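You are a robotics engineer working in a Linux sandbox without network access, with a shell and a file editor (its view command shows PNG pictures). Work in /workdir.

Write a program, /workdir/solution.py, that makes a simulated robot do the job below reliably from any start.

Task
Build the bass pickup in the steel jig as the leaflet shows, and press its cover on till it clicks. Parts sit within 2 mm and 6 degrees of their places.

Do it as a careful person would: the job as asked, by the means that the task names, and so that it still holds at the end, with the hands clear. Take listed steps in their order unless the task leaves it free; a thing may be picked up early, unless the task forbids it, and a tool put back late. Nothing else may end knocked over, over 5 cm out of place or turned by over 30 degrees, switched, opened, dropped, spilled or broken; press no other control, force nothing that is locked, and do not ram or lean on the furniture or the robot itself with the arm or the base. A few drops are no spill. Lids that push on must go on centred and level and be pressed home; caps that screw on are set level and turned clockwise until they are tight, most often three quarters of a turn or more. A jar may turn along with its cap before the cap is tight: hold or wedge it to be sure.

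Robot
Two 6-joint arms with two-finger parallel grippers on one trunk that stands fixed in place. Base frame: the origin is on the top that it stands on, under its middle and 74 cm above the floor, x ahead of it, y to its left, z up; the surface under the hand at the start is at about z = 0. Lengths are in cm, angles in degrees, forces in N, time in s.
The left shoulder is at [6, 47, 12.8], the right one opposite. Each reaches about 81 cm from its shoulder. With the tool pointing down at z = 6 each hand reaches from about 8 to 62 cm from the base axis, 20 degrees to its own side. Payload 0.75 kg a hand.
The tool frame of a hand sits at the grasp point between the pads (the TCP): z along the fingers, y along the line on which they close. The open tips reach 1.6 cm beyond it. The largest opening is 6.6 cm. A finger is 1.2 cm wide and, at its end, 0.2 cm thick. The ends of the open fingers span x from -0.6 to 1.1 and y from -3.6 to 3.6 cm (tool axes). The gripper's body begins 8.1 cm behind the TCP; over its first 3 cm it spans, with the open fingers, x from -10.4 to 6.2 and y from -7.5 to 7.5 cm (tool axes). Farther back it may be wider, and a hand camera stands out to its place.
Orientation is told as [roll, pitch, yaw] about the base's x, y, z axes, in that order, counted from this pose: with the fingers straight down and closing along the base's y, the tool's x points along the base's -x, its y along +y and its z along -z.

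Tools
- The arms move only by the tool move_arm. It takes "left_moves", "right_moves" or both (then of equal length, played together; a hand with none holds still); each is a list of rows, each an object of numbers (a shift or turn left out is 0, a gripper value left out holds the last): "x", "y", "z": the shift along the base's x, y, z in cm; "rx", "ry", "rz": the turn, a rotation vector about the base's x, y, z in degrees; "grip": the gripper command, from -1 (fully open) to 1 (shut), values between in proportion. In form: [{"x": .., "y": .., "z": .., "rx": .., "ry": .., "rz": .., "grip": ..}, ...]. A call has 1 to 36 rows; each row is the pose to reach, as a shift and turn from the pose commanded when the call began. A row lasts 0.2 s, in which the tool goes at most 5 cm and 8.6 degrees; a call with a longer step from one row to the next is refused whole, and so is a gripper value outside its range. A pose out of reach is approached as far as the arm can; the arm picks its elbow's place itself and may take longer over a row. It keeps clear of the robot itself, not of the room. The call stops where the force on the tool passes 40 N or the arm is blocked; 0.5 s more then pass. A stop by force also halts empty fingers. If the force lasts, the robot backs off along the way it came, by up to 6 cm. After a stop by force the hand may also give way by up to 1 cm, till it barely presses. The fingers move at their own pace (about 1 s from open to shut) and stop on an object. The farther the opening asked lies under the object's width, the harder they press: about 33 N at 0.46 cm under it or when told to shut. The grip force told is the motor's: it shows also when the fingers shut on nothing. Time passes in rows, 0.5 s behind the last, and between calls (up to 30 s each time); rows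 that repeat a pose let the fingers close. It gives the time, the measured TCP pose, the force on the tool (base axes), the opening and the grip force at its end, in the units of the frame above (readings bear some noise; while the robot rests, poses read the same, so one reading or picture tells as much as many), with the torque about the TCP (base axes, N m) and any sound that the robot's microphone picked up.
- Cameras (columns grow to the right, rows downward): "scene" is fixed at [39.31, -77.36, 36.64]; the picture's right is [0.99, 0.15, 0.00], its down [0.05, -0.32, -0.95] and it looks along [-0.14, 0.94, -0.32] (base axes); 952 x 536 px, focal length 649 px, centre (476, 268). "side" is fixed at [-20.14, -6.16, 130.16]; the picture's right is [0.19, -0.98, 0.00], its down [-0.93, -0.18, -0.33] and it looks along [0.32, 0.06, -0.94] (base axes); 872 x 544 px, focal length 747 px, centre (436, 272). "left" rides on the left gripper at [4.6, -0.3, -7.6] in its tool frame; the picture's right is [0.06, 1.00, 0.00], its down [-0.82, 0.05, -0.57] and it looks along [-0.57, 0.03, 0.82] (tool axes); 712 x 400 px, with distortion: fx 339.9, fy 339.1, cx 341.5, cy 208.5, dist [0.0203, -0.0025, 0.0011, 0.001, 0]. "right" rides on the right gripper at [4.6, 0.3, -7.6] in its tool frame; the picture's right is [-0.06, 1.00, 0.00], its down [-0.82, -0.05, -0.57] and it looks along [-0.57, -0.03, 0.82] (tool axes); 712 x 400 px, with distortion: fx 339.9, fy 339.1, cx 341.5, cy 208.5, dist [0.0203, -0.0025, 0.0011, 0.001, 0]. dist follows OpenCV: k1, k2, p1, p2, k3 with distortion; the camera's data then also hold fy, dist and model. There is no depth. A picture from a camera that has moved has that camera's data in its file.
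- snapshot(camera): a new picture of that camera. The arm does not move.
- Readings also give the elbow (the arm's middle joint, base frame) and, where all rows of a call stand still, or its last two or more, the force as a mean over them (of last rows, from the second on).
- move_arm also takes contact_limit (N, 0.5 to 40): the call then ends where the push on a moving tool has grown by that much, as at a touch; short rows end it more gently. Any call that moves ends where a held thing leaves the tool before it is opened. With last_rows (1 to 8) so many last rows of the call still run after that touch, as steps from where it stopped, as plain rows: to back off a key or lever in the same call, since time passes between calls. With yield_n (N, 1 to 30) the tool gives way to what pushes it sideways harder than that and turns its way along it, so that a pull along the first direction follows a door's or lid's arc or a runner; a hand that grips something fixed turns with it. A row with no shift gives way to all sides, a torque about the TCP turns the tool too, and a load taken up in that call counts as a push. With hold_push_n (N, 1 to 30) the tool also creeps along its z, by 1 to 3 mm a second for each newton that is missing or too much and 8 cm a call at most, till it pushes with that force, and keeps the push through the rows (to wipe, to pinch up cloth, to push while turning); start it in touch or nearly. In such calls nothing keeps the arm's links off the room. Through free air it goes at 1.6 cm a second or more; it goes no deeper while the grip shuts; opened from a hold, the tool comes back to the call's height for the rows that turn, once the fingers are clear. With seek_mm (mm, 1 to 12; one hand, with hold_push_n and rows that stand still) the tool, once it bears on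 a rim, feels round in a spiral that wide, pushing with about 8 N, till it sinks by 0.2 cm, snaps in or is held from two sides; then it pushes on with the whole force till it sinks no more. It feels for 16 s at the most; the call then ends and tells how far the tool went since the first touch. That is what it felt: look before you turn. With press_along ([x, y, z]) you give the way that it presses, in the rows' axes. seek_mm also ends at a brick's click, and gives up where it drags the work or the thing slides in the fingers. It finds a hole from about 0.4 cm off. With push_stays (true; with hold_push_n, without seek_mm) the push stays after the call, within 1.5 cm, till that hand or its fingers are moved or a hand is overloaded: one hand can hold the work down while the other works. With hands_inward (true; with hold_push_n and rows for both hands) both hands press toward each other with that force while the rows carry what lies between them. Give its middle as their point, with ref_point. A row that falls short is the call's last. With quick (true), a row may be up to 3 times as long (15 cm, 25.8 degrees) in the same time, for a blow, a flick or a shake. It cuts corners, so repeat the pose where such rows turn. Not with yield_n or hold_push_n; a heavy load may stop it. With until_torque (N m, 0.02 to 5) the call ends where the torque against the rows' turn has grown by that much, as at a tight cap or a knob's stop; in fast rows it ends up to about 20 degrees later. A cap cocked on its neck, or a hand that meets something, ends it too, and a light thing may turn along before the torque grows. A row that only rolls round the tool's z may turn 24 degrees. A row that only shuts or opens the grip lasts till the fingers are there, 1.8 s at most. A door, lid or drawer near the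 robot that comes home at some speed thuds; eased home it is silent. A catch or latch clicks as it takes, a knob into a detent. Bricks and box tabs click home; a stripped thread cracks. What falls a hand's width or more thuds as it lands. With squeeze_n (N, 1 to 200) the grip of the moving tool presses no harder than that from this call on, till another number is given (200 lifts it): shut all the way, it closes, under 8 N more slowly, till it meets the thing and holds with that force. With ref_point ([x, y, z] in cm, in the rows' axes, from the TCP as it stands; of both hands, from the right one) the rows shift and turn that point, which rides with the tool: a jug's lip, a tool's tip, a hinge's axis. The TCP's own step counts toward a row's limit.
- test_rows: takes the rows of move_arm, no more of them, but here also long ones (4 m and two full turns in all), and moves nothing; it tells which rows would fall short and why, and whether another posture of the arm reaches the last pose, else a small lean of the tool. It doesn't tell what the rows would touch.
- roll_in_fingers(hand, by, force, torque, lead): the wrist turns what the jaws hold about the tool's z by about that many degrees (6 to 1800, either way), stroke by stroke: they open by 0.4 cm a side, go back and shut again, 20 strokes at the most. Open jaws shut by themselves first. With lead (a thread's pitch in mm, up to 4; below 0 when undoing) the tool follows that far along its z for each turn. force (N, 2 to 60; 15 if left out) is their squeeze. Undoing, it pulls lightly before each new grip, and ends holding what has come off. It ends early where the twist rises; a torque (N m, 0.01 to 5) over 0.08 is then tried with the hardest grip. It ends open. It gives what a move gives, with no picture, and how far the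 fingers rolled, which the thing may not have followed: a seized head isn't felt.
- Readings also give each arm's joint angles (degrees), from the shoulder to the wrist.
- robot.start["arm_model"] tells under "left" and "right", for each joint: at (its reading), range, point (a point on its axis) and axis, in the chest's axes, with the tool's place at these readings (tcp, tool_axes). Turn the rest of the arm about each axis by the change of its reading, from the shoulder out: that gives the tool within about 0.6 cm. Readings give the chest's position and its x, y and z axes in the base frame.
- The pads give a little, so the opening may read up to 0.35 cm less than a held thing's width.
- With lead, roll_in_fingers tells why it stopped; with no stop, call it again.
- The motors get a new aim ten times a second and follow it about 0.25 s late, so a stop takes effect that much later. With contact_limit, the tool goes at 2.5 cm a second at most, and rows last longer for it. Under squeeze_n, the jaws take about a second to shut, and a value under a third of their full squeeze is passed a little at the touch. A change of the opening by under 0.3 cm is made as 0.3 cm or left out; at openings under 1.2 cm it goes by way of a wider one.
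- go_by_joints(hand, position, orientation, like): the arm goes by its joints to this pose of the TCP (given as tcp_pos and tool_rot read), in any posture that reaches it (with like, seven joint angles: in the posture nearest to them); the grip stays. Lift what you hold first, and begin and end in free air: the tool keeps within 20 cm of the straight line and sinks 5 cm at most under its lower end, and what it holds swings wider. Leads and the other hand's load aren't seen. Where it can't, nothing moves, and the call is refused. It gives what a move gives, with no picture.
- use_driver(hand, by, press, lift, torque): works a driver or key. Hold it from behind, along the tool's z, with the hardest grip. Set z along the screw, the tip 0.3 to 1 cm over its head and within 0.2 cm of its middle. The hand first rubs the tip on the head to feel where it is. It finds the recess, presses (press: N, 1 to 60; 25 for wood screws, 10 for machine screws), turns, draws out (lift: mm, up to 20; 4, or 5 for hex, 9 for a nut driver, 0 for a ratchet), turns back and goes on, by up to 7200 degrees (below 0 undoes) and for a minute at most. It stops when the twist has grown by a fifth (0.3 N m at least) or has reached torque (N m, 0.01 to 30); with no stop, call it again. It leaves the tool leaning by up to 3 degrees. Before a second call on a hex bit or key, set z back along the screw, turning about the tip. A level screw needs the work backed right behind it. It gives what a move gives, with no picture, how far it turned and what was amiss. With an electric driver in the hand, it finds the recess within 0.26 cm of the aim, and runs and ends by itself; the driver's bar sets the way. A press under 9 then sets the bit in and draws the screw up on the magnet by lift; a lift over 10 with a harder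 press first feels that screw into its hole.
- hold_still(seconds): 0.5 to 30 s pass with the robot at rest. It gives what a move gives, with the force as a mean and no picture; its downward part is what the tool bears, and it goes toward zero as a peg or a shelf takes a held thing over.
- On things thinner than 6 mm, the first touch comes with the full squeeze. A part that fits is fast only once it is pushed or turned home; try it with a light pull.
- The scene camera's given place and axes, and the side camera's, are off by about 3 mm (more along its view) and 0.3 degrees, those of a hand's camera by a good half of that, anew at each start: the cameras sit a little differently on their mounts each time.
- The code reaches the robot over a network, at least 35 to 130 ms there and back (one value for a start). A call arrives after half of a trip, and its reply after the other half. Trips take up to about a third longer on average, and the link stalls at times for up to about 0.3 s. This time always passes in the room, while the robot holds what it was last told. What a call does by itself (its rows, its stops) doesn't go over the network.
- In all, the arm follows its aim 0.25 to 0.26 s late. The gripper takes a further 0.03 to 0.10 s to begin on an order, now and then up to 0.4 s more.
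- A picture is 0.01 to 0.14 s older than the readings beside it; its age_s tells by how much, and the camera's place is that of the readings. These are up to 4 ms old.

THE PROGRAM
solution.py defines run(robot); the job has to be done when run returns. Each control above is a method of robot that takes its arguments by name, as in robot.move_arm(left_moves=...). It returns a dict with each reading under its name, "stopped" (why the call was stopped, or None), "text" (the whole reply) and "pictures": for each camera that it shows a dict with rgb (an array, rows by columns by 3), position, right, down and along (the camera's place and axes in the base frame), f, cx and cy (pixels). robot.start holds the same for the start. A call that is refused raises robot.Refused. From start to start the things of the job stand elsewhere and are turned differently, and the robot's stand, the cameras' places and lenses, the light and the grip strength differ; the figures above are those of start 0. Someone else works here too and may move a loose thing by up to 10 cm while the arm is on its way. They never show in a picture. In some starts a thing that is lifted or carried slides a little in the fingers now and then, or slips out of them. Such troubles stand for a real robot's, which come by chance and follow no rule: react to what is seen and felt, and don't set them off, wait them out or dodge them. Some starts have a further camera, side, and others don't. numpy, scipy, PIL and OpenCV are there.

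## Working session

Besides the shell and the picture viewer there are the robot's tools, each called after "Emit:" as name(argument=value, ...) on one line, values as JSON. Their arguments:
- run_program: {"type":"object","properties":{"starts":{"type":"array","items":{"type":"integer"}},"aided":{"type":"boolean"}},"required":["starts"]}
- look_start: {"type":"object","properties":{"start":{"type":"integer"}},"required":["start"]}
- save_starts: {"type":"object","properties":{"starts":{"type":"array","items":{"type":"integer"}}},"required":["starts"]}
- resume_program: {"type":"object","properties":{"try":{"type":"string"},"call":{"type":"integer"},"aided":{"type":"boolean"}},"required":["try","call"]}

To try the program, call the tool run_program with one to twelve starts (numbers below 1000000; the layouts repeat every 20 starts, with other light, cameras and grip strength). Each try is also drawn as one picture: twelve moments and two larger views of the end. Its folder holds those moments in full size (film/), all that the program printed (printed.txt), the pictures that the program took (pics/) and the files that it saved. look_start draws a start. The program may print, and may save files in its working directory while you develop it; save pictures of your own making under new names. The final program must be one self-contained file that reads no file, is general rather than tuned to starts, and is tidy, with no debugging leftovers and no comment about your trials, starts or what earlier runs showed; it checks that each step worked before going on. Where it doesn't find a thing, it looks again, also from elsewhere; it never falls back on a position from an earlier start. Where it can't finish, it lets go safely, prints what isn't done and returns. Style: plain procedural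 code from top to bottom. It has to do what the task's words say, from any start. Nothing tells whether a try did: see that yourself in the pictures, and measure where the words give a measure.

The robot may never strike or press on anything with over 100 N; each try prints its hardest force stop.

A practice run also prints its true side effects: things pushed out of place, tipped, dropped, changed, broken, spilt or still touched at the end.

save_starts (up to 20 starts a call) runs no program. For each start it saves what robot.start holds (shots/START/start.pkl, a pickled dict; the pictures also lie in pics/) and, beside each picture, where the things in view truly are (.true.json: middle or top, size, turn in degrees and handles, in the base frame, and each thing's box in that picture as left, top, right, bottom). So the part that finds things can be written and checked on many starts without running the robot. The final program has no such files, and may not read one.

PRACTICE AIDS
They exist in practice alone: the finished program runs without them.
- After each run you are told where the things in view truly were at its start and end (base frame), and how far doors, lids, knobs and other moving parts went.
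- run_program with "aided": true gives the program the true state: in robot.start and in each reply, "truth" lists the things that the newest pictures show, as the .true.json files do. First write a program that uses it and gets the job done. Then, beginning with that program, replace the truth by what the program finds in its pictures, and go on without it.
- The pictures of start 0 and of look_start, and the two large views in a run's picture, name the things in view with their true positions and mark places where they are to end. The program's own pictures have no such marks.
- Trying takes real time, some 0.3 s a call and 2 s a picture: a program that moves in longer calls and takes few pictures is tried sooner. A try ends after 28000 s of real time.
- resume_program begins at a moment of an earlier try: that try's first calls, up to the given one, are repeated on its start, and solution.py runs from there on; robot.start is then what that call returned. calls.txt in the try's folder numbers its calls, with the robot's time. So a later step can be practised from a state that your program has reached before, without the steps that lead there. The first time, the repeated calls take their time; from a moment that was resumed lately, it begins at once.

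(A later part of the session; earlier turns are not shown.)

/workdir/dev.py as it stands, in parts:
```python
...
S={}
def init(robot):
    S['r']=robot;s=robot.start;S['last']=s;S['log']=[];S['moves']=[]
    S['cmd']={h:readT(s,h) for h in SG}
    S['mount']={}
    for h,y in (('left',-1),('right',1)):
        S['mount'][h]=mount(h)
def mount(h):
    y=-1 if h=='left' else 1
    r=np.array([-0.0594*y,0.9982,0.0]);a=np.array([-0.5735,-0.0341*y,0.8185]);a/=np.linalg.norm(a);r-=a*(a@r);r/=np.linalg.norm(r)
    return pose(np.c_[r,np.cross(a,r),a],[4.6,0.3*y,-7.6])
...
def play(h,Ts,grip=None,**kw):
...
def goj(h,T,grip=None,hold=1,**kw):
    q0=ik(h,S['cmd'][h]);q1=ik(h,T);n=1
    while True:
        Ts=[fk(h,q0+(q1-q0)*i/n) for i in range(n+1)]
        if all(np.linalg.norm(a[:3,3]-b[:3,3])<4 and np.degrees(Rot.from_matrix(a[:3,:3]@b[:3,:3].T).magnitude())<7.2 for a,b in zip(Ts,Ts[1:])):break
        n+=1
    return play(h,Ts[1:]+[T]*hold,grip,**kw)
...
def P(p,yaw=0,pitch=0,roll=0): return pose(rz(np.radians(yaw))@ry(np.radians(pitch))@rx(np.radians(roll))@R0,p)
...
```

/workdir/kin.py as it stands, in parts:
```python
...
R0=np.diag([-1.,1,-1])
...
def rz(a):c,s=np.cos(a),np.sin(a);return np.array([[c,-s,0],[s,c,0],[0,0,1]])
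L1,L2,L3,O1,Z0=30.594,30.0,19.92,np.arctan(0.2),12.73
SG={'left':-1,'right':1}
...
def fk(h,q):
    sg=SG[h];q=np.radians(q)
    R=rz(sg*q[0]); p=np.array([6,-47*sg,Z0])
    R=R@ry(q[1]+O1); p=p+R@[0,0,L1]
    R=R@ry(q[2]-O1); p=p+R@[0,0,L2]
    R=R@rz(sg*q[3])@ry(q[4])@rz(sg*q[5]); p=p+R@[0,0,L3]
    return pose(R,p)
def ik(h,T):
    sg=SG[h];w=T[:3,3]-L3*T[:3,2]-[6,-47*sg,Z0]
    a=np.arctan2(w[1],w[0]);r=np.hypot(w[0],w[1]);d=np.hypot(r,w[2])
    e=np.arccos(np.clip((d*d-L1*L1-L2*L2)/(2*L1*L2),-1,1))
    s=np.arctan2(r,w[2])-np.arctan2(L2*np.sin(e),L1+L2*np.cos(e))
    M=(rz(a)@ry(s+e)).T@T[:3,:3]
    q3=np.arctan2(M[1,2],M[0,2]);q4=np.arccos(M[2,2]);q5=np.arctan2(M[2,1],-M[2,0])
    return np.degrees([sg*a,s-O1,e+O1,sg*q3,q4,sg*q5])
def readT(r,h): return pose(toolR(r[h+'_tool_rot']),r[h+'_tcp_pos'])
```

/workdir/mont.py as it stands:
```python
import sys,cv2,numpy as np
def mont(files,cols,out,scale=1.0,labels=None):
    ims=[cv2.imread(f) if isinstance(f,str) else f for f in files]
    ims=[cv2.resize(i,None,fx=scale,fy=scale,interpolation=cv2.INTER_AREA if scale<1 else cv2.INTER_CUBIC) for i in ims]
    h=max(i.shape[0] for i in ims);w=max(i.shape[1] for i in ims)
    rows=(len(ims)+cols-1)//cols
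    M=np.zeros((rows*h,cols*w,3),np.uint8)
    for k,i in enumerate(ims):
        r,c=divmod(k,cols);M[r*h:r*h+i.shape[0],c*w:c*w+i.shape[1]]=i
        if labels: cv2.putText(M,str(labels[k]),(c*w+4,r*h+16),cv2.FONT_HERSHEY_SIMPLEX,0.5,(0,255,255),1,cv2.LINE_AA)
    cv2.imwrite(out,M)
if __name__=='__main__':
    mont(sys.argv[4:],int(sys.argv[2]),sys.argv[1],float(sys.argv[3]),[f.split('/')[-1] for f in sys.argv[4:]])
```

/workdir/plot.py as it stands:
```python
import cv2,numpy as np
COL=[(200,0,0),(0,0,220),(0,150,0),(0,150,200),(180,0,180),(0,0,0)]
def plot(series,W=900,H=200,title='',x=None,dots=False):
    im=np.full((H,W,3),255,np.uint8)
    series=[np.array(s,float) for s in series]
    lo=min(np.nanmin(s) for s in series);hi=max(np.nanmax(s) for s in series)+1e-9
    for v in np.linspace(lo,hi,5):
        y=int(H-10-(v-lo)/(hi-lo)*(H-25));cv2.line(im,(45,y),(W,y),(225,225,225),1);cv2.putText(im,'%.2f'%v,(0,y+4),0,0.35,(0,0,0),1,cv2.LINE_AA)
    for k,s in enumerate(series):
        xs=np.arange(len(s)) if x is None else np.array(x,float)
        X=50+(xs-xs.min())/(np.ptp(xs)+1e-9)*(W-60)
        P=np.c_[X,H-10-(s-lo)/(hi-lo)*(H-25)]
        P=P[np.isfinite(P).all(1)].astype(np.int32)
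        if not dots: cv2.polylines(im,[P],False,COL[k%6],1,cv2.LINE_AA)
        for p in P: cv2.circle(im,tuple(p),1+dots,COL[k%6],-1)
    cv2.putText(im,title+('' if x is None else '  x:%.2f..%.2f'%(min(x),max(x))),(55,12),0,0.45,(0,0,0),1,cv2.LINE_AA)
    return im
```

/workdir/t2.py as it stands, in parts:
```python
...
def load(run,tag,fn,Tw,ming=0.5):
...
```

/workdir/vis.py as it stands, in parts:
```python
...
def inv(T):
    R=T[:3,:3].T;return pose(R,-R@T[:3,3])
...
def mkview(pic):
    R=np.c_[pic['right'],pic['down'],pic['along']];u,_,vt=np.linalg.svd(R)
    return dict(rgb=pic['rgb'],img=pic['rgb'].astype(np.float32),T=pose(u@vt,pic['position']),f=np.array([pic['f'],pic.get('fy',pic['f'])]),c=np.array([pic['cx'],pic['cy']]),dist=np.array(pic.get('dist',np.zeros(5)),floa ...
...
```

```bash
cd /workdir
python3 - <<'E'
import pickle,numpy as np
from kin import *
np.set_printoptions(suppress=True,precision=4,linewidth=200)
L,M=pickle.load(open('runs/007_start15/log.pkl','rb'))
l=L[5]
print({k:v for k,v in l['read'].items() if k!='text'})
print({k:v for k,v in l['pic'].items() if k!='rgb'})
print(l['read']['text'])
E
```

```text
{'stopped': None, 'time': 16.9, 'left_tcp_pos': [24.18, 8.24, 17.47], 'left_tool_rot': [-0.3, 19.7, -44.8], 'left_force': [-8.4, 14.6, -5.7], 'left_mean force': [-7.16, 12.8, -3.99], 'left_ft_torque': [-0.22, -0.22, 0.05], 'left_gripper_width': 6.59, 'left_grip_force': 0.0, 'left_joint angles': [62.0, 27.6, 0.0, 63.1, 6.4, 108.0, 18.2], 'left_elbow': [15.01, 30.11, 36.62], 'right_tcp_pos': [19.94, -30.16, 22.43], 'right_tool_rot': [-0.1, 0.2, -0.1], 'right_force': [2.1, 4.4, 1.9], 'right_mean force': [2.6, 3.98, 0.91], 'right_ft_torque': [-0.14, 0.03, -0.02], 'right_gripper_width': 6.59, 'right_grip_force': 0.1, 'right_joint angles':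 [50.3, -26.5, 0.0, 116.3, 0.1, 90.5, 50.3], 'right_elbow': [0.9, -53.21, 42.31], "left joints allow a turn about the tool's z of": [190.0, -150.0], 'chest position': [0.0, 0.01, 12.8], 'chest axes': [[1.0, 0.0, 0.0], [0.0, 1.0, 0.0], [0.0, 0.0, 1.0]]}
{'position': array([22.7 ,  9.31, 26.16]), 'right': array([0.6614, 0.7499, 0.0135]), 'down': array([ 0.7206, -0.6403,  0.2659]), 'along': array([ 0.208 , -0.1661, -0.9639]), 'f': 339.9, 'cx': 341.5, 'cy': 208.5, 'fy': 339.1, 'dist': array([ 0.0203, -0.0025,  0.0011,  0.001 ,  0.    ]), 'model': 'radial', 'age_s': 0.088}
time: 16.9
left_tcp_pos: [24.18, 8.24, 17.47]
left_tool_rot: [-0.3, 19.7, -44.8]
left_force: [-8.4, 14.6, -5.7]
left_mean force: [-7.16, 12.8, -3.99]
left_ft_torque: [-0.22, -0.22, 0.05]
left_gripper_width: 6.59
left_grip_force: 0.0
left_joint angles: [62.0, 27.6, 0.0, 63.1, 6.4, 108.0, 18.2]
left_elbow: [15.01, 30.11, 36.62]
right_tcp_pos: [19.94, -30.16, 22.43]
right_tool_rot: [-0.1, 0.2, -0.1]
right_force: [2.1, 4.4, 1.9]
right_mean force: [2.6, 3.98, 0.91]
right_ft_torque: [-0.14, 0.03, -0.02]
right_gripper_width: 6.59
right_grip_force: 0.1
right_joint angles: [50.3, -26.5, 0.0, 116.3, 0.1, 90.5, 50.3]
right_elbow: [0.9, -53.21, 42.31]
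left joints allow a turn about the tool's z of: [190.0, -150.0]
chest position: [0.0, 0.01, 12.8]
chest axes: [[1.0, 0.0, 0.0], [0.0, 1.0, 0.0], [0.0, 0.0, 1.0]]
```

```bash
cd /workdir; python3 - <<'E'
import pickle,numpy as np
from kin import *
np.set_printoptions(suppress=True,precision=2,linewidth=200)
for s in range(0,20,3):
    d=pickle.load(open(f'shots/{s}/start.pkl','rb'))
    print(s,d['chest position'],d['arm_model']['left']['joints'][1] if 'joints' in d['arm_model']['left'] else list(d['arm_model']['left'].items())[:1],[ (ik(h,readT(d,h))-np.delete(d[h+'_joint angles'],2)) for h in SG])
E
cat > solution.py <<'E'
import sys;sys.path.insert(0,'/workdir')
from dev import *
BAND=np.array([.15,1.3,.5,.35,.22,.2])
def run(robot):
    init(robot);rng=np.random.default_rng(0);out=[]
    h='right'
    for base in (P([25,-5,12],0,20),P([45,-10,12],30,10),P([15,-30,10],0,0)):
        goj(h,base)
        rpy=Rot.from_matrix(base[:3,:3]@R0.T).as_euler('xyz',degrees=True)
        r=robot.go_by_joints(hand=h,position=list(map(float,base[:3,3])),orientation=list(map(float,rpy)))
        S['cmd'][h]=base;q0=ik(h,base);qt=q0.copy();lead=np.zeros(6)
        print(ik(h,readT(r,h))-q0,r['time'])
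        for k in range(60):
            amp=[1.5,0.3,0.1][k%3]
            d=rng.normal(size=6)*amp
            if k%3==0: d=q0+d-qt
            s=np.sign(d);n=3 if k%3==0 else 1
            cs=[qt+d*(i+1)/n+s*BAND for i in range(n)]
            qt=qt+d
            relax=k>=30
            cs+=[cs[-1]]*2+([qt] if relax else [])
            r=play(h,[fk(h,c) for c in cs])
            q1=ik(h,readT(r,h))
            q2=ik(h,readT(robot.hold_still(seconds=2),h)) if k%5==0 else q1*np.nan
            out.append((q0,qt,d,relax,q1,q2))
    pickle.dump(out,open('o.pkl','wb'))
E
```

```text
0 [-0.0, -0.0, 12.81] [('at', [52.42, 19.59, 0.0, 65.56, 0.04, 95.59, 52.38])] [array([ 0.06, -0.12,  0.05, -0.05, -0.01,  0.05]), array([-0.01, -0.12,  0.14, -0.07, -0.07,  0.08])]
3 [0.0, -0.0, 12.82] [('at', [52.93, 23.95, 0.0, 52.79, 0.05, 104.01, 52.83])] [array([ 0.03, -0.1 , -0.  , -0.06,  0.08,  0.03]), array([-0.01, -0.13,  0.13, -0.05,  0.  , -0.01])]
6 [0.0, -0.01, 12.8] [('at', [63.88, 41.19, 0.0, 29.29, 0.07, 110.31, 63.76])] [array([-0.05, -0.01, -0.1 , -0.05,  0.12, -0.03]), array([ 0.05, -0.03,  0.03,  0.01,  0.05,  0.05])]
9 [-0.01, -0.0, 12.79] [('at', [53.68, 26.25, 0.0, 55.33, 0.02, 99.37, 53.58])] [array([-0.01, -0.11,  0.09, -0.07, -0.04, -0.03]), array([ 0.03, -0.1 ,  0.13, -0.09, -0.09,  0.03])]
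12 [0.01, -0.0, 12.81] [('at', [50.0, 7.64, 0.0, 70.07, -0.04, 102.96, 49.97])] [array([-0.01, -0.06,  0.1 , -0.02, -0.09, -0.01]), array([ 0.05, -0.12,  0.12,  0.01, -0.04,  0.05])]
15 [0.0, 0.01, 12.8] [('at', [40.67, 7.85, 0.0, 82.21, 0.02, 90.65, 40.62])] [array([-0.02, -0.06,  0.12, -0.05, -0.05,  0.08]), array([-0.  , -0.07,  0.08,  0.01, -0.07,  0.1 ])]
18 [-0.01, -0.0, 12.79] [('at', [54.35, 32.04, 0.0, 40.57, -0.03, 108.15, 54.24])] [array([-0.06, -0.1 ,  0.11, -0.03, -0.08,  0.13]), array([ 0.04, -0.04,  0.05,  0.01, -0.01,  0.04])]
```

Emit:
run_program(starts=[0])

```text
start 0: the program ran to its end; ended at 375 s after 222 calls; force stops 0; side effects: none; picture: runs/010_start0/film.png
truly, at the start (base frame, cm): base plate middle [40.8, 23.5, 1.8], turned -90.0 degrees; ferrite bar middle [22.2, 23.5, 2.0], turned -90.0 degrees; wound coil middle [37.5, 13.8, 1.2], turned 6.0 degrees; ferrite bar middle [26.8, 23.5, 2.0], turned -90.0 degrees; wound coil middle [22.9, 32.6, 1.5], turned -70.0 degrees; pole piece middle [40.9, -21.9, 1.8], turned 163.0 degrees; pole piece middle [17.4, -20.8, 0.9], turned 127.0 degrees; pole piece middle [16.8, -24.7, 0.9], turned 5.0 degrees; pole piece middle [18.6, -32.4, 0.9], turned 89.0 degrees; pole piece middle [42.5, -15.5, 1.8], turned -98.0 degrees; pole piece middle [35.4, -20.3, 1.8], turned 56.0 degrees; pole piece middle [34.4, -25.7, 1.8], turned -50.0 degrees; pole piece middle [34.0, -13.7, 1.8], turned -93.0 degrees; pickup cover middle [42.7, -8.5, 2.0], turned -91.0 degrees; pole board middle [32.8, -17.5, 0.7], turned -90.0 degrees; steel pickup jig middle [30.0, 3.0, 1.0], turned -90.0 degrees
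truly, at the end (base frame, cm): base plate middle [40.8, 23.5, 1.8], turned -90.0 degrees; ferrite bar middle [22.2, 23.5, 2.0], turned -90.0 degrees; wound coil middle [37.5, 13.8, 1.2], turned 6.0 degrees; ferrite bar middle [26.8, 23.5, 2.0], turned -90.0 degrees; wound coil middle [22.9, 32.6, 1.5], turned -70.0 degrees; pole piece middle [40.9, -21.9, 1.8], turned 163.0 degrees; pole piece middle [17.4, -20.8, 0.9], turned 127.0 degrees; pole piece middle [16.8, -24.7, 0.9], turned 5.0 degrees; pole piece middle [18.6, -32.4, 0.9], turned 89.0 degrees; pole piece middle [42.5, -15.5, 1.8], turned -98.0 degrees; pole piece middle [35.4, -20.3, 1.8], turned 56.0 degrees; pole piece middle [34.4, -25.7, 1.8], turned -50.0 degrees; pole piece middle [34.0, -13.7, 1.8], turned -93.0 degrees; pickup cover middle [42.7, -8.5, 2.0], turned -91.0 degrees; steel pickup jig middle [30.0, 3.0, 1.0], turned -90.0 degrees; pole board middle [32.8, -17.5, 0.7], turned -90.0 degrees
[-0.08556123  0.14503005  0.72700079 -0.23451881  0.0778376   0.03800607] 2.9
[ 0.20913114  0.5944911   0.45297627  0.03855689 -0.13320323  0.17770634] 127.2
[-0.02606187  0.91126961  0.01234232  0.21563619  0.19955645 -0.12125509] 253.9
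```

```bash
cd /workdir; python3 - <<'E'
import pickle,numpy as np
from plot import plot
from mont import mont
np.set_printoptions(suppress=True,precision=2,linewidth=200)
o=pickle.load(open('runs/010_start0/o.pkl','rb'))
qt=np.array([a[1] for a in o]);d=np.array([a[2] for a in o]);q=np.array([a[4] for a in o]);q2=np.array([a[5] for a in o]);rel=np.array([a[3] for a in o])
e=q-qt
for b in range(3):
  for r in (0,1):
    I=np.arange(60*b+30*r,60*b+30*r+30)
    print('base',b,'relax',r,o[I[0]][0])
    big=np.abs(d[I])>0.25
    print('  + ',np.array([e[I,j][(d[I,j]>0.25)].mean() for j in range(6)]),np.array([e[I,j][(d[I,j]>0.25)].std() for j in range(6)]))
    print('  - ',np.array([e[I,j][(d[I,j]<-0.25)].mean() for j in range(6)]),np.array([e[I,j][(d[I,j]<-0.25)].std() for j in range(6)]))
    print('  creep',np.nanmean(np.abs(q2-q)[I],0))
ims=[plot([e[:60,j],e[60:120,j],e[120:,j]],W=600,H=260,x=None,title='j%d'%j) for j in range(0)]
import cv2
ims=[]
for j in range(6):
    ims.append(plot([np.where(np.arange(180)//60==b,e[:,j],np.nan) for b in range(3)],W=600,H=300,x=np.clip(d[:,j],-1,1),dots=True,title='err vs step j%d'%j))
mont(ims,3,'tmp/a.png')
E
```

```text
base 0 relax 0 [58.43 28.97 71.31 16.94 90.49 56.96]
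  +  [ 0.04  1.46  0.59  0.1  -0.14  0.07] [0.07 0.2  0.24 0.08 0.19 0.15]
  -  [-0.02  1.19  0.49 -0.38 -0.16 -0.18] [0.05 0.08 0.24 0.14 0.08 0.24]
  creep [0.02 0.06 0.11 0.02 0.07 0.02]
base 0 relax 1 [58.43 28.97 71.31 16.94 90.49 56.96]
  +  [ 0.02  1.57  0.44  0.03 -0.06 -0.  ] [0.05 0.13 0.18 0.09 0.19 0.07]
  -  [-0.05  1.31  0.31 -0.2  -0.17 -0.11] [0.04 0.15 0.13 0.06 0.09 0.09]
  creep [0.01 0.05 0.1  0.03 0.06 0.02]
base 1 relax 0 [ 42.68  53.67  24.89   2.34 111.18  13.34]
  +  [0.08 1.5  0.61 0.23 0.18 0.09] [0.01 0.42 0.69 0.07 0.58 0.12]
  -  [ 0.06  1.56 -0.05 -0.23 -0.46 -0.03] [0.2  0.31 1.36 0.07 0.48 0.11]
  creep [0.02 0.1  0.21 0.02 0.09 0.04]
base 1 relax 1 [ 42.68  53.67  24.89   2.34 111.18  13.34]
  +  [ 0.08  2.33 -0.08  0.1   0.32  0.11] [0.05 0.4  0.34 0.06 0.38 0.13]
  -  [-0.01  1.73 -0.34 -0.11  0.21  0.07] [0.06 0.2  0.98 0.1  0.55 0.1 ]
  creep [0.03 0.18 0.52 0.04 0.36 0.04]
base 2 relax 0 [ 62.1  -26.71 140.93   0.    65.78  62.1 ]
  +  [ 0.1   1.1   0.4   0.1  -0.05  0.2 ] [0.23 0.14 0.06 0.09 0.07 0.3 ]
  -  [-0.04 -0.26  0.34 -0.22  0.07 -0.1 ] [0.12 0.12 0.07 0.07 0.05 0.16]
  creep [0.07 0.04 0.11 0.05 0.06 0.1 ]
base 2 relax 1 [ 62.1  -26.71 140.93   0.    65.78  62.1 ]
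  +  [ 0.14  0.98  0.39  0.11 -0.09  0.09] [0.05 0.06 0.08 0.08 0.11 0.14]
  -  [ 0.12 -0.2   0.36 -0.03 -0.01 -0.02] [0.11 0.15 0.09 0.04 0.13 0.11]
  creep [0.07 0.07 0.04 0.1  0.05 0.1 ]
```

View /workdir/tmp/a.png

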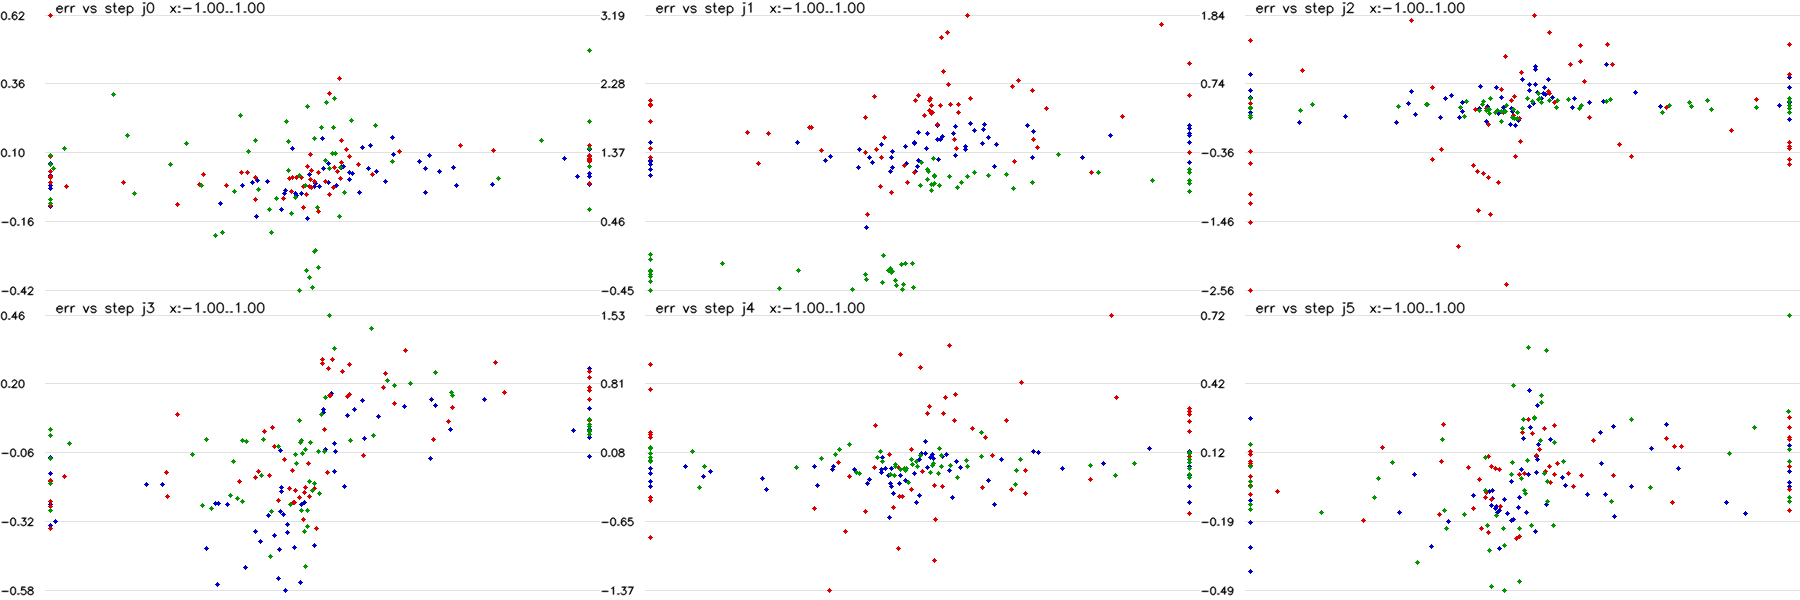

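```bash
cd /workdir
python3 - <<'E'
import pickle,numpy as np,kin
from kin import *
from scipy.optimize import least_squares
D=[]
for run in ('007_start15','005_start16','006_start16'):
    L,M=pickle.load(open(f'runs/{run}/log.pkl','rb'))
    for h,c,r in M: D.append((h,np.delete(r[h+'_joint angles'],2),readT(r,h)))
def res(x):
    kin.L1,kin.L2,kin.L3,kin.O1,kin.Z0=x[:5]
    return np.concatenate([(fk(h,q+np.r_[0,x[7:10][:2],0,x[9],0])[:3,3]+[x[5],x[6]*SG[h],0]-T[:3,3]) for h,q,T in D]+[x[7:]*10])
s=least_squares(res,[30.594,30,19.92,O1,12.73,0,0,0,0,0]);print(len(D),s.x.round(3),s.fun.std())
E
cat > mot.py <<'E'
import numpy as np
from scipy.spatial.transform import Rotation
from kin import *
arms={}
world={}
def rotvec(R): return Rotation.from_matrix(R).as_rotvec()
def joints(hand):
    return ik(hand,readT(world['reply'],hand))
def slack(hand,q):
    """Middle and half width of the range in which a joint's command may lie without moving it."""
    load=(46*np.sin(np.radians(q[1])+O1)+30*np.sin(np.radians(q[1]+q[2])))/50
    return np.array([0,-1.15*load,-0.4,0,0,0]),np.array([0.1,0.45+0.5*abs(load),0.4,0.18,0.17,0.1])
def lead(hand,q,way):
    middle,half=slack(hand,q);a=arms[hand]
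    return middle+way*half+np.where(way>0,a['up'],np.where(way<0,a['down'],(a['up']+a['down'])/2))
def send(hand,commands,grip=None,**options):
    a=arms[hand];poses=[];last=a['command']
    for c in commands:
        n=1
        while True:
            Ts=[fk(hand,last+(c-last)*i/n) for i in range(n+1)]
            if all(np.linalg.norm(A[:3,3]-B[:3,3])<4.5 and np.linalg.norm(rotvec(A[:3,:3]@B[:3,:3].T))<0.125 for A,B in zip(Ts,Ts[1:])): break
            n+=1
        poses+=Ts[1:];last=c
    T0=fk(hand,a['command'])
    while poses:
        rows=[]
        for T in poses[:36]:
            turn=np.degrees(rotvec(T[:3,:3]@T0[:3,:3].T))
            if np.linalg.norm(turn)>100: break
            rows.append(dict(zip(('x','y','z','rx','ry','rz'),map(float,np.r_[T[:3,3]-T0[:3,3],turn]))))
            if grip is not None: rows[-1]['grip']=grip
        world['reply']=world['robot'].move_arm(**{hand+'_moves':rows},**options);world['calls']=world.get('calls',0)+1
        T0=poses[len(rows)-1];poses=poses[len(rows):]
    a['command']=last
def follow(hand,path,hold=1,moving=None):
    a=arms[hand];q0=last=joints(hand);commands=[]
    for q in path:
        way=np.where(abs(q-last)>0.01,np.sign(q-last),0)
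        if not commands: commands.append(last+lead(hand,last,way))
        commands.append(q+lead(hand,q,way));last=q
    if len(path)==1 and np.abs(path[0]-q0).max()<1: commands=commands[1:]
    send(hand,commands+commands[-1:]*hold)
    got=joints(hand);miss=np.clip(last-got,-0.4,0.4)
    a['up']+=np.where(way>0,miss,0)*0.8;a['down']+=np.where(way<0,miss,0)*0.8
def jacobian(hand,q,point):
    T=fk(hand,q);cols=[]
    for j in range(6):
        U=fk(hand,q+np.eye(6)[j]*0.01)
        cols.append(np.r_[(U-T)[:3]@np.r_[point,1],rotvec(U[:3,:3]@T[:3,:3].T)]/0.01)
    return np.array(cols).T
SMALL=np.array([0.12,0.08,0.2,0.04,0.04,0.15])
def settle(hand,goal,point,tol=(0.025,0.05),tries=8,log=None):
    for k in range(tries+1):
        q=joints(hand);T=fk(hand,q)
        e=np.r_[(goal-T)[:3]@np.r_[point,1],rotvec(goal[:3,:3]@T[:3,:3].T)]
        if log is not None: log.append(e)
        if np.hypot(*e[:2])<tol[0] and abs(e[2])<tol[1] and abs(e[5])<0.005 and np.hypot(*e[3:5])<0.015: return True
        if k==tries: return False
        W=np.array([1,1,0.4,1.5,1.5,4]);J=jacobian(hand,q,point)*W[:,None];free=np.ones(6,bool)
        while free.any():
            d=np.zeros(6);d[free]=np.linalg.lstsq(J[:,free],e*W,rcond=1e-3)[0]
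            size=np.where(free,abs(d)/SMALL,9)
            if size.min()>1 or free.sum()==1: break
            free[size.argmin()]=False
        follow(hand,[q+d],hold=0)
def sync(hand,q):
    T=fk(hand,q)
    world['reply']=world['robot'].go_by_joints(hand=hand,position=list(map(float,T[:3,3])),orientation=list(map(float,Rotation.from_matrix(T[:3,:3]@R0.T).as_euler('xyz',degrees=True))))
    arms[hand]['command']=q
def start(robot):
    world['robot']=robot;world['reply']=robot.start
    for h in SG:
        arms[h]=dict(up=np.zeros(6),down=np.zeros(6));q=joints(h);sync(h,q+slack(h,q)[0])
E
cat > solution.py <<'E'
import sys,time;sys.path.insert(0,'/workdir')
from mot import *
from dev import P
np.set_printoptions(suppress=True,precision=1,linewidth=200)
def run(robot):
    start(robot);rng=np.random.default_rng(1);t=time.time()
    for k in range(12):
        h='right';p=np.array([rng.uniform(25,35),rng.uniform(-8,3),7]);yaw=rng.choice([0,30,60]);pitch=25
        pt=np.array([0,0,2.5])
        follow(h,[ik(h,P(p+[0,-15,8],0,pitch))])
        follow(h,[ik(h,P(p+[0,0,z],yaw,pitch)) for z in (7,5,4,3.3,3)])
        follow(h,[ik(h,P(p+[0,0,z],yaw,pitch)) for z in (2,1.2,0.8,0.6)])
        log=[];ok=settle(h,P(p+[0,0,0.6],yaw,pitch),pt,log=log)
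        follow(h,[ik(h,P(p+[0,0,z],yaw,pitch)) for z in (0.3,0.1)])
        l2=[];ok2=settle(h,P(p+[0,0,0.1],yaw,pitch),pt,log=l2)
        q=readT(robot.hold_still(seconds=3),h)
        print(ok,' '.join('%.1f/%.1f'%(10*np.hypot(*e[:2]),10*e[2]) for e in log),'|',ok2,' '.join('%.1f/%.1f'%(10*np.hypot(*e[:2]),10*e[2]) for e in l2),'creep',10*(q-readT(world['reply'],h))[:3,3])
    print(time.time()-t,world['calls'],arms['right']['up']*10,arms['right']['down']*10)
E
```

```text
152 [ 3.0594e+01  3.0002e+01  1.9982e+01  1.9600e-01  1.2799e+01  3.0000e-03
 -1.0000e-03 -0.0000e+00 -0.0000e+00  0.0000e+00] 0.02304050703208219
```

Emit:
run_program(starts=[0])

```text
start 0: the program ran to its end; ended at 1035 s after 652 calls; force stops 62, the hardest at 217 N; side effects: none; picture: runs/011_start0/film.png
truly, at the start (base frame, cm): base plate middle [40.8, 23.5, 1.8], turned -90.0 degrees; ferrite bar middle [22.2, 23.5, 2.0], turned -90.0 degrees; wound coil middle [37.5, 13.8, 1.2], turned 6.0 degrees; ferrite bar middle [26.8, 23.5, 2.0], turned -90.0 degrees; wound coil middle [22.9, 32.6, 1.5], turned -70.0 degrees; pole piece middle [40.9, -21.9, 1.8], turned 163.0 degrees; pole piece middle [17.4, -20.8, 0.9], turned 127.0 degrees; pole piece middle [16.8, -24.7, 0.9], turned 5.0 degrees; pole piece middle [18.6, -32.4, 0.9], turned 89.0 degrees; pole piece middle [42.5, -15.5, 1.8], turned -98.0 degrees; pole piece middle [35.4, -20.3, 1.8], turned 56.0 degrees; pole piece middle [34.4, -25.7, 1.8], turned -50.0 degrees; pole piece middle [34.0, -13.7, 1.8], turned -93.0 degrees; pickup cover middle [42.7, -8.5, 2.0], turned -91.0 degrees; pole board middle [32.8, -17.5, 0.7], turned -90.0 degrees; steel pickup jig middle [30.0, 3.0, 1.0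], turned -90.0 degrees
truly, at the end (base frame, cm): base plate middle [40.6, 23.4, 1.8], turned -91.0 degrees; ferrite bar middle [22.0, 23.6, 2.0], turned -91.0 degrees; wound coil middle [37.5, 13.7, 1.1], turned 4.0 degrees; ferrite bar middle [26.6, 23.5, 2.0], turned -90.0 degrees; wound coil middle [22.8, 32.7, 1.5], turned -70.0 degrees; pole piece middle [33.6, -22.3, 1.8], turned -155.0 degrees; pole piece middle [15.9, -19.7, 0.9], turned 53.0 degrees; pole piece middle [9.5, -28.4, 0.5], turned -51.0 degrees; pole piece middle [14.6, -34.9, 0.5], turned -52.0 degrees; pole piece middle [30.5, -16.6, 1.8], turned -56.0 degrees; pole piece middle [28.1, -24.7, 1.8], turned 99.0 degrees; pole piece middle [31.1, -29.4, 1.8], turned -8.0 degrees; pole piece middle [22.9, -20.4, 1.8], turned -54.0 degrees; pickup cover middle [33.4, -8.6, 1.6], turned -138.0 degrees; leaflet middle [54.4, 5.0, 13.3], turned -96.0 degrees; coil board middle [31.8, 23.5, 0.8], turned -91.0 degrees
1]
False 181.9/-96.1 182.4/-96.3 182.4/-96.6 182.3/-96.9 182.3/-97.1 182.3/-97.4 182.3/-97.7 182.3/-98.0 182.3/-98.2 | False 182.3/-103.4 182.3/-103.7 182.4/-104.0 182.4/-104.3 182.6/-104.6 182.6/-104.9 182.4/-105.1 182.0/-105.5 182.1/-106.3 creep [-0.2  0.2  1.8]
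False 133.4/-104.5 163.0/-127.4 163.4/-182.7 493.0/-254.4 256.4/-335.3 253.7/-357.8 242.5/-377.7 235.1/-340.1 227.7/-371.7 | False 100.2/-271.9 102.8/-297.2 88.4/-274.2 92.7/-267.4 86.2/-311.2 130.2/-385.5 138.6/-375.9 510.4/-462.7 372.5/-433.9 creep [-0.9 -0.5  0.7]
False 185.8/-410.5 305.3/-160.0 172.3/58.8 392.7/-58.6 392.8/-63.3 393.2/-73.2 356.9/-74.3 413.2/-103.8 514.8/-65.3 | False 327.2/-190.8 484.1/-253.7 644.2/-208.1 591.1/-278.7 758.8/24.5 785.5/-164.6 780.8/-175.5 853.3/-58.3 963.5/12.1 creep [ 0.5 -0.6  0.7]
False 581.9/46.3 480.5/16.0 593.3/-260.8 788.9/-126.2 742.3/-389.5 684.5/-296.9 666.1/-294.0 494.8/-423.4 484.8/-217.8 | False 358.5/-205.9 426.6/-399.6 387.7/-404.4 455.6/-614.5 342.0/-499.1 311.7/-455.1 345.2/-448.8 398.3/-583.0 290.8/-434.7 creep [ 0.  -1.  -0.1]
False 460.2/-356.3 456.3/-355.3 454.9/-396.5 458.8/-338.1 359.9/-342.5 134.2/-65.2 114.1/-510.1 230.5/-595.4 183.9/-543.2 | False 179.9/-583.9 217.9/-605.7 111.1/-566.7 125.8/-553.7 158.6/-545.3 202.6/-561.8 212.4/-623.1 288.0/-615.5 322.5/-646.3 creep [-0.3 -0.6 -0.8]
False 323.2/-164.5 380.6/-257.0 375.2/-122.8 492.7/-407.7 185.9/-223.6 385.7/-363.1 23.4/-120.2 129.0/-195.4 526.4/-153.3 | False 494.0/28.7 493.2/12.7 484.0/24.9 476.1/29.8 463.0/16.0 485.2/32.3 379.1/36.7 326.2/1.8 238.2/-283.6 creep [-1.  -0.3  1.7]
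False 286.3/-224.8 287.0/-225.8 287.4/-233.9 285.8/-243.3 284.5/-246.4 283.7/-247.5 283.3/-248.4 282.7/-250.3 283.0/-252.5 | False 282.3/-258.5 279.6/-269.0 279.0/-271.4 278.5/-272.7 277.6/-275.6 276.2/-277.7 275.7/-279.1 274.5/-282.5 273.8/-284.1 creep [-0.1  0.   1. ]
False 218.3/-283.6 217.5/-293.6 217.0/-296.2 216.4/-299.4 215.8/-300.6 215.1/-304.1 214.7/-305.0 213.8/-307.0 212.9/-309.4 | False 211.1/-314.9 206.7/-334.1 206.8/-334.5 204.8/-335.0 202.9/-334.1 201.0/-332.4 200.3/-331.4 195.0/-337.2 194.7/-339.1 creep [-0.2  0.   1.3]
False 269.6/-336.1 269.3/-336.2 240.8/-380.1 200.0/-442.0 218.3/-429.5 239.3/-359.7 223.9/-424.8 225.4/-422.9 225.1/-421.7 | False 373.9/-423.6 369.9/-441.6 377.1/-399.0 351.2/-456.1 358.9/-410.5 171.9/-443.0 176.0/-412.7 180.1/-411.8 180.6/-409.8 creep [-0.2  0.2 -0.1]
1143.9846723079681 638 [320.5 349.1 337.8 208.9 206.3 250. ] [-291.2 -265.6 -224.  -315.2 -309.2 -357.1]
```

```bash
cd /workdir; head -4 runs/011_start0/printed.txt | cut -c1-260; grep -n -i -m3 'stop' runs/011_start0/calls.txt | cut -c1-300; head -12 runs/011_start0/calls.txt | cut -c1-250
```

```text
False 24.4/-53.9 20.6/-35.1 22.1/-41.3 20.1/-41.3 27.0/-45.3 28.9/-65.2 28.3/-64.8 28.3/-65.8 29.5/-78.5 | False 41.7/-122.9 44.3/-126.9 43.7/-128.4 43.1/-129.8 42.9/-129.7 42.8/-129.6 42.9/-129.6 43.0/-129.5 43.0/-129.5 creep [-0.1 -0.1 -0.2]
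False 57.0/-124.4 63.2/-88.3 37.0/-27.5 49.7/-33.4 49.7/-26.2 60.3/-26.8 60.3/-27.9 60.5/-28.3 61.6/-27.3 | False 61.7/-32.7 63.2/-51.8 62.7/-50.0 72.0/-48.0 396.3/39.8 34.4/-41.3 33.0/-41.2 35.2/-29.9 34.4/-33.3 creep [0.5 1.4 3.3]
False 45.5/-29.8 44.8/-30.1 45.7/-26.3 43.5/-31.3 41.5/-34.8 43.4/-30.1 41.2/-34.3 36.5/-45.7 38.2/-40.7 | False 34.5/-54.3 31.9/-57.0 29.4/-63.9 28.8/-62.8 28.1/-62.9 26.8/-62.4 26.6/-63.2 23.9/-65.5 21.9/-65.8 creep [0.3 0.2 0.1]
False 181.9/-96.1 182.4/-96.3 182.4/-96.6 182.3/-96.9 182.3/-97.1 182.3/-97.4 182.3/-97.7 182.3/-98.0 182.3/-98.2 | False 182.3/-103.4 182.3/-103.7 182.4/-104.0 182.4/-104.3 182.6/-104.6 182.6/-104.9 182.4/-105.1 182.0/-105.5 182.1/-106.3 creep [-0.2  0.2  1.8
1 0.8 s go_by_joints
2 1.7 s go_by_joints
3 3.6 s move_arm
4 5.4 s move_arm
5 7.8 s move_arm
6 9.1 s move_arm
7 10.2 s move_arm
8 11.4 s move_arm
9 12.5 s move_arm
10 13.9 s move_arm
11 15.4 s move_arm
12 16.8 s move_arm
```

```bash
cd /workdir; ls runs/011_start0/film | head -20; python3 mont.py tmp/a.png 2 0.7 $(ls runs/011_start0/film/*.png | head -2)
```

```text
00_0s.png
01_36s.png
02_81s.png
03_116s.png
04_164s.png
05_230s.png
06_362s.png
07_500s.png
08_618s.png
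09_726s.png
10_895s.png
11_1035s.png
```

View /workdir/tmp/a.png

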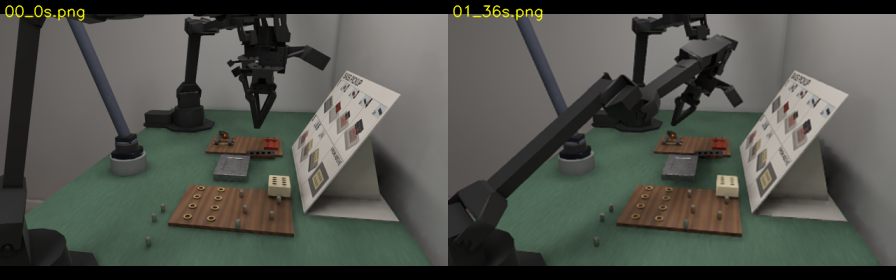

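```bash
cd /workdir
sed -i 's/30.594,30.0,19.92,np.arctan(0.2),12.73/30.594,30.0,20.0,np.arctan(0.2),12.8/' kin.py
python3 - <<'E'
s=open('mot.py').read()
s=s.replace("        T0=poses[len(rows)-1];poses=poses[len(rows):]\n","        T0=poses[len(rows)-1];poses=poses[len(rows):]\n        r=world['reply']\n        if r['stopped'] or 'out of reach' in r['text'] or np.linalg.norm(readT(r,hand)[:3,3]-T0[:3,3])>4: raise RuntimeError(r['text'][:400])\n")
s=s.replace("a['up']+=np.where(way>0,miss,0)*0.8;a['down']+=np.where(way<0,miss,0)*0.8","a['up']=np.clip(a['up']+np.where(way>0,miss,0)*0.8,-1,1);a['down']=np.clip(a['down']+np.where(way<0,miss,0)*0.8,-1,1)")
open('mot.py','w').write(s)
s=open('solution.py').read()
s=s.replace("    for k in range(12):","    follow('left',[ik('left',P([25,35,22]))])\n    for k in range(10):").replace("rng.uniform(25,35),rng.uniform(-8,3)","rng.uniform(22,32),rng.uniform(-8,0)")
open('solution.py','w').write(s)
E
```

```text
(no output)
```

Emit:
run_program(starts=[0])

```text
start 0: the program crashed; ended at 102 s after 77 calls; force stops 0; side effects: none; picture: runs/012_start0/film.png
truly, at the start (base frame, cm): base plate middle [40.8, 23.5, 1.8], turned -90.0 degrees; ferrite bar middle [22.2, 23.5, 2.0], turned -90.0 degrees; wound coil middle [37.5, 13.8, 1.2], turned 6.0 degrees; ferrite bar middle [26.8, 23.5, 2.0], turned -90.0 degrees; wound coil middle [22.9, 32.6, 1.5], turned -70.0 degrees; pole piece middle [40.9, -21.9, 1.8], turned 163.0 degrees; pole piece middle [17.4, -20.8, 0.9], turned 127.0 degrees; pole piece middle [16.8, -24.7, 0.9], turned 5.0 degrees; pole piece middle [18.6, -32.4, 0.9], turned 89.0 degrees; pole piece middle [42.5, -15.5, 1.8], turned -98.0 degrees; pole piece middle [35.4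, -20.3, 1.8], turned 56.0 degrees; pole piece middle [34.4, -25.7, 1.8], turned -50.0 degrees; pole piece middle [34.0, -13.7, 1.8], turned -93.0 degrees; pickup cover middle [42.7, -8.5, 2.0], turned -91.0 degrees; pole board middle [32.8, -17.5, 0.7], turned -90.0 degrees; steel pickup jig middle [30.0, 3.0, 1.0], turned -90.0 degrees
truly, at the end (base frame, cm): base plate middle [40.8, 23.5, 1.8], turned -90.0 degrees; ferrite bar middle [22.2, 23.5, 2.0], turned -90.0 degrees; wound coil middle [37.5, 13.8, 1.2], turned 6.0 degrees; ferrite bar middle [26.8, 23.5, 2.0], turned -90.0 degrees; wound coil middle [22.9, 32.6, 1.5], turned -70.0 degrees; pole piece middle [40.9, -21.9, 1.8], turned 163.0 degrees; pole piece middle [17.4, -20.8, 0.9], turned 127.0 degrees; pole piece middle [16.8, -24.7, 0.9], turned 5.0 degrees; pole piece middle [18.6, -32.4, 0.9], turned 89.0 degrees; pole piece middle [42.5, -15.5, 1.8], turned -98.0 degrees; pole piece middle [35.4, -20.3, 1.8], turned 56.0 degrees; pole piece middle [34.4, -25.7, 1.8], turned -50.0 degrees; pole piece middle [34.0, -13.7, 1.8], turned -93.0 degrees; pickup cover middle [42.7, -8.5, 2.0], turned -91.0 degrees; steel pickup jig middle [30.0, 3.0, 1.0], turned -90.0 degrees; pole board middle [32.8, -17.5, 0.7], turned -90.0 degrees
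True 0.3/-0.3 0.6/0.2 0.2/0.9 0.0/-0.1 | False 0.6/0.1 0.9/2.1 0.6/1.0 0.5/-1.0 0.4/0.1 1.1/-0.8 0.7/-0.4 1.4/1.2 0.6/0.0 creep [0.1 0.6 0.7]
False 0.4/-1.1 0.3/0.5 1.7/-0.4 1.3/-0.5 1.6/1.3 0.6/1.0 0.4/-0.6 0.8/-0.9 1.1/-1.3 | True 0.4/0.9 0.7/0.4 0.7/-0.7 1.3/-0.9 0.2/0.2 creep [-0.5 -0.1  0.6]
True 0.3/-0.7 0.2/2.2 1.2/-0.9 1.1/-1.6 1.0/0.5 0.1/-0.2 | False 0.6/-1.0 0.2/0.9 0.8/0.9 0.5/-0.3 0.5/-0.5 0.4/-0.6 1.1/-1.3 0.3/-1.0 0.3/-0.9 creep [ 0.  -0.2  0.2]
False 0.7/-0.3 0.3/-0.1 0.3/-0.3 0.2/-0.6 0.4/-0.7 0.9/-0.7 0.5/-0.9 0.5/-1.1 1.3/-1.0 | False 0.9/1.6 0.8/1.7 0.7/-0.1 0.9/0.1 0.5/-0.5 0.6/-0.8 0.5/-0.9 1.5/0.2 0.5/0.2 creep [-0.2 -0.1  0.3]
Traceback (most recent call last):
  File "solution.py", line 12, in run
    follow(h,[ik(h,P(p+[0,0,z],yaw,pitch)) for z in (7,5,4,3.3,3)])
    ~~~~~~^^^^^^^^^^^^^^^^^^^^^^^^^^^^^^^^^^^^^^^^^^^^^^^^^^^^^^^^^
  File "/workdir/mot.py", line 45, in follow
    send(hand,commands+commands[-1:]*hold)
    ~~~~^^^^^^^^^^^^^^^^^^^^^^^^^^^^^^^^^^
  File "/workdir/mot.py", line 36, in send
    if r['stopped'] or 'out of reach' in r['text'] or np.linalg.norm(readT(r,hand)[:3,3]-T0[:3,3])>4: raise RuntimeError(r['text'][:400])
                                                                                                      ^^^^^^^^^^^^^^^^^^^^^^^^^^^^^^^^^^^
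RuntimeError: time: 101.6
left_tcp_pos: [25.05, 35.14, 22.06]
left_tool_rot: [-0.2, -0.4, -0.1]
left_force: [0.0, 0.3, 0.6]
left_ft_torque: [0.0, -0.01, 0.01]
left_gripper_width: 6.6
left_grip_force: 0.0
left_joint angles: [32.0, -25.9, 0.0, 116.6, -0.1, 88.9, 31.9]
left_elbow: [-0.59, 51.09, 42.39]
right_tcp_pos: [30.72, -5.22, 14.62]
right_tool_rot: [0.1, 23.9, 52.2]
right_force: [-13.3, -23.3, -7.1]
right_ft
```

```bash
cd /workdir; cat > solution.py <<'E'
import sys,time,pickle;sys.path.insert(0,'/workdir')
from mot import *
from dev import P,mount
from vis import mkview,inv
def run(robot):
    start(robot);h='right';out=[]
    follow('left',[ik('left',P([25,35,22]))])
    follow(h,[ik(h,P([25,-5,z],0,20)) for z in (16,12,10,9)])
    def rec(tag):
        p=robot.snapshot(camera=h)['pictures'][h]
        out.append((tag,arms[h]['command'].copy(),ik(h,mkview(p)['T']@inv(mount(h))),joints(h),world['reply']['time']))
    def hold(s): world['reply']=robot.hold_still(seconds=s)
    rec('a')
    for s in (0.5,1,3,10): hold(s);rec('a')
    q=joints(h);send(h,[q+slack(h,q)[0]]);rec('a')
    for s in (0.5,1,3,10): hold(s);rec('a')
    for js,st,n in (([0,4],[0.04,0.05],10),([3,1],[0.05,0.15],12),([2,5],[0.08,0.04],11)):
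        for sg,m in ((1,n),(-1,2*n),(1,n)):
            for i in range(m):
                c=arms[h]['command'].copy();c[js]+=sg*np.array(st);send(h,[c,c]);rec('b')
    pickle.dump(out,open('o.pkl','wb'))
E
```

```text
(no output)
```

Emit:
run_program(starts=[0])

```text
start 0: the program ran to its end; ended at 204 s after 287 calls; force stops 0; side effects: none; picture: runs/013_start0/film.png
truly, at the start (base frame, cm): base plate middle [40.8, 23.5, 1.8], turned -90.0 degrees; ferrite bar middle [22.2, 23.5, 2.0], turned -90.0 degrees; wound coil middle [37.5, 13.8, 1.2], turned 6.0 degrees; ferrite bar middle [26.8, 23.5, 2.0], turned -90.0 degrees; wound coil middle [22.9, 32.6, 1.5], turned -70.0 degrees; pole piece middle [40.9, -21.9, 1.8], turned 163.0 degrees; pole piece middle [17.4, -20.8, 0.9], turned 127.0 degrees; pole piece middle [16.8, -24.7, 0.9], turned 5.0 degrees; pole piece middle [18.6, -32.4, 0.9], turned 89.0 degrees; pole piece middle [42.5, -15.5, 1.8], turned -98.0 degrees; pole piece middle [35.4, -20.3, 1.8], turned 56.0 degrees; pole piece middle [34.4, -25.7, 1.8], turned -50.0 degrees; pole piece middle [34.0, -13.7, 1.8], turned -93.0 degrees; pickup cover middle [42.7, -8.5, 2.0], turned -91.0 degrees; pole board middle [32.8, -17.5, 0.7], turned -90.0 degrees; steel pickup jig middle [30.0, 3.0, 1.0], turned -90.0 degrees
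truly, at the end (base frame, cm): base plate middle [40.8, 23.5, 1.8], turned -90.0 degrees; ferrite bar middle [22.2, 23.5, 2.0], turned -90.0 degrees; wound coil middle [37.5, 13.8, 1.2], turned 6.0 degrees; ferrite bar middle [26.8, 23.5, 2.0], turned -90.0 degrees; wound coil middle [22.9, 32.6, 1.5], turned -70.0 degrees; pole piece middle [40.9, -21.9, 1.8], turned 163.0 degrees; pole piece middle [17.4, -20.8, 0.9], turned 127.0 degrees; pole piece middle [16.8, -24.7, 0.9], turned 5.0 degrees; pole piece middle [18.6, -32.4, 0.9], turned 89.0 degrees; pole piece middle [42.5, -15.5, 1.8], turned -98.0 degrees; pole piece middle [35.4, -20.3, 1.8], turned 56.0 degrees; pole piece middle [34.4, -25.7, 1.8], turned -50.0 degrees; pole piece middle [34.0, -13.7, 1.8], turned -93.0 degrees; pickup cover middle [42.7, -8.5, 2.0], turned -91.0 degrees; steel pickup jig middle [30.0, 3.0, 1.0], turned -90.0 degrees; pole board middle [32.8, -17.5, 0.7], turned -90.0 degrees
```

```bash
cd /workdir; python3 - <<'E'
import pickle,numpy as np,glob
from plot import plot
from mont import mont
np.set_printoptions(suppress=True,precision=3,linewidth=200)
o=pickle.load(open(sorted(glob.glob('runs/*/o.pkl'))[-1],'rb'))
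c=np.array([a[1] for a in o]);q=np.array([a[2] for a in o]);t=np.array([a[4] for a in o])
for k in range(10): print(t[k],q[k]-q[0],c[k]-q[k])
ims=[plot([q[:,j]-q[9,j],c[:,j]-c[9,j]] if j!=1 else [q[:,j]-q[9,j],(c[:,j]-c[9,j])*0.5],W=900,H=330,title='j%d'%j) for j in range(6)]
mont(ims,2,'tmp/a.png')
E
```

```text
6.6 [0. 0. 0. 0. 0. 0.] [ 0.03   0.128 -0.267  0.444  0.107 -0.074]
7.9 [ 0.014  0.017  0.081  0.004 -0.03   0.001] [ 0.016  0.111 -0.347  0.44   0.138 -0.075]
9.7 [ 0.029  0.165  0.043  0.064 -0.001  0.024] [ 0.    -0.037 -0.31   0.38   0.108 -0.098]
13.6 [ 0.05   0.181  0.199  0.104 -0.061  0.007] [-0.02  -0.053 -0.466  0.34   0.168 -0.081]
24.4 [ 0.06   0.42   0.155  0.151 -0.025 -0.01 ] [-0.03  -0.292 -0.422  0.293  0.132 -0.065]
25.4 [ 0.052  0.432  0.134  0.144 -0.015 -0.029] [-0.022 -1.228 -0.572  0.014  0.122 -0.039]
26.7 [ 0.044  0.402  0.164  0.148 -0.027 -0.032] [-0.014 -1.199 -0.602  0.009  0.134 -0.036]
28.5 [ 0.033  0.398  0.149  0.151 -0.024 -0.034] [-0.003 -1.195 -0.587  0.007  0.131 -0.034]
32.3 [ 0.004  0.37   0.152  0.154 -0.035 -0.046] [ 0.026 -1.167 -0.59   0.004  0.142 -0.022]
43.0 [-0.044  0.317  0.109  0.154 -0.04  -0.097] [ 0.073 -1.114 -0.547  0.004  0.147  0.029]
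```

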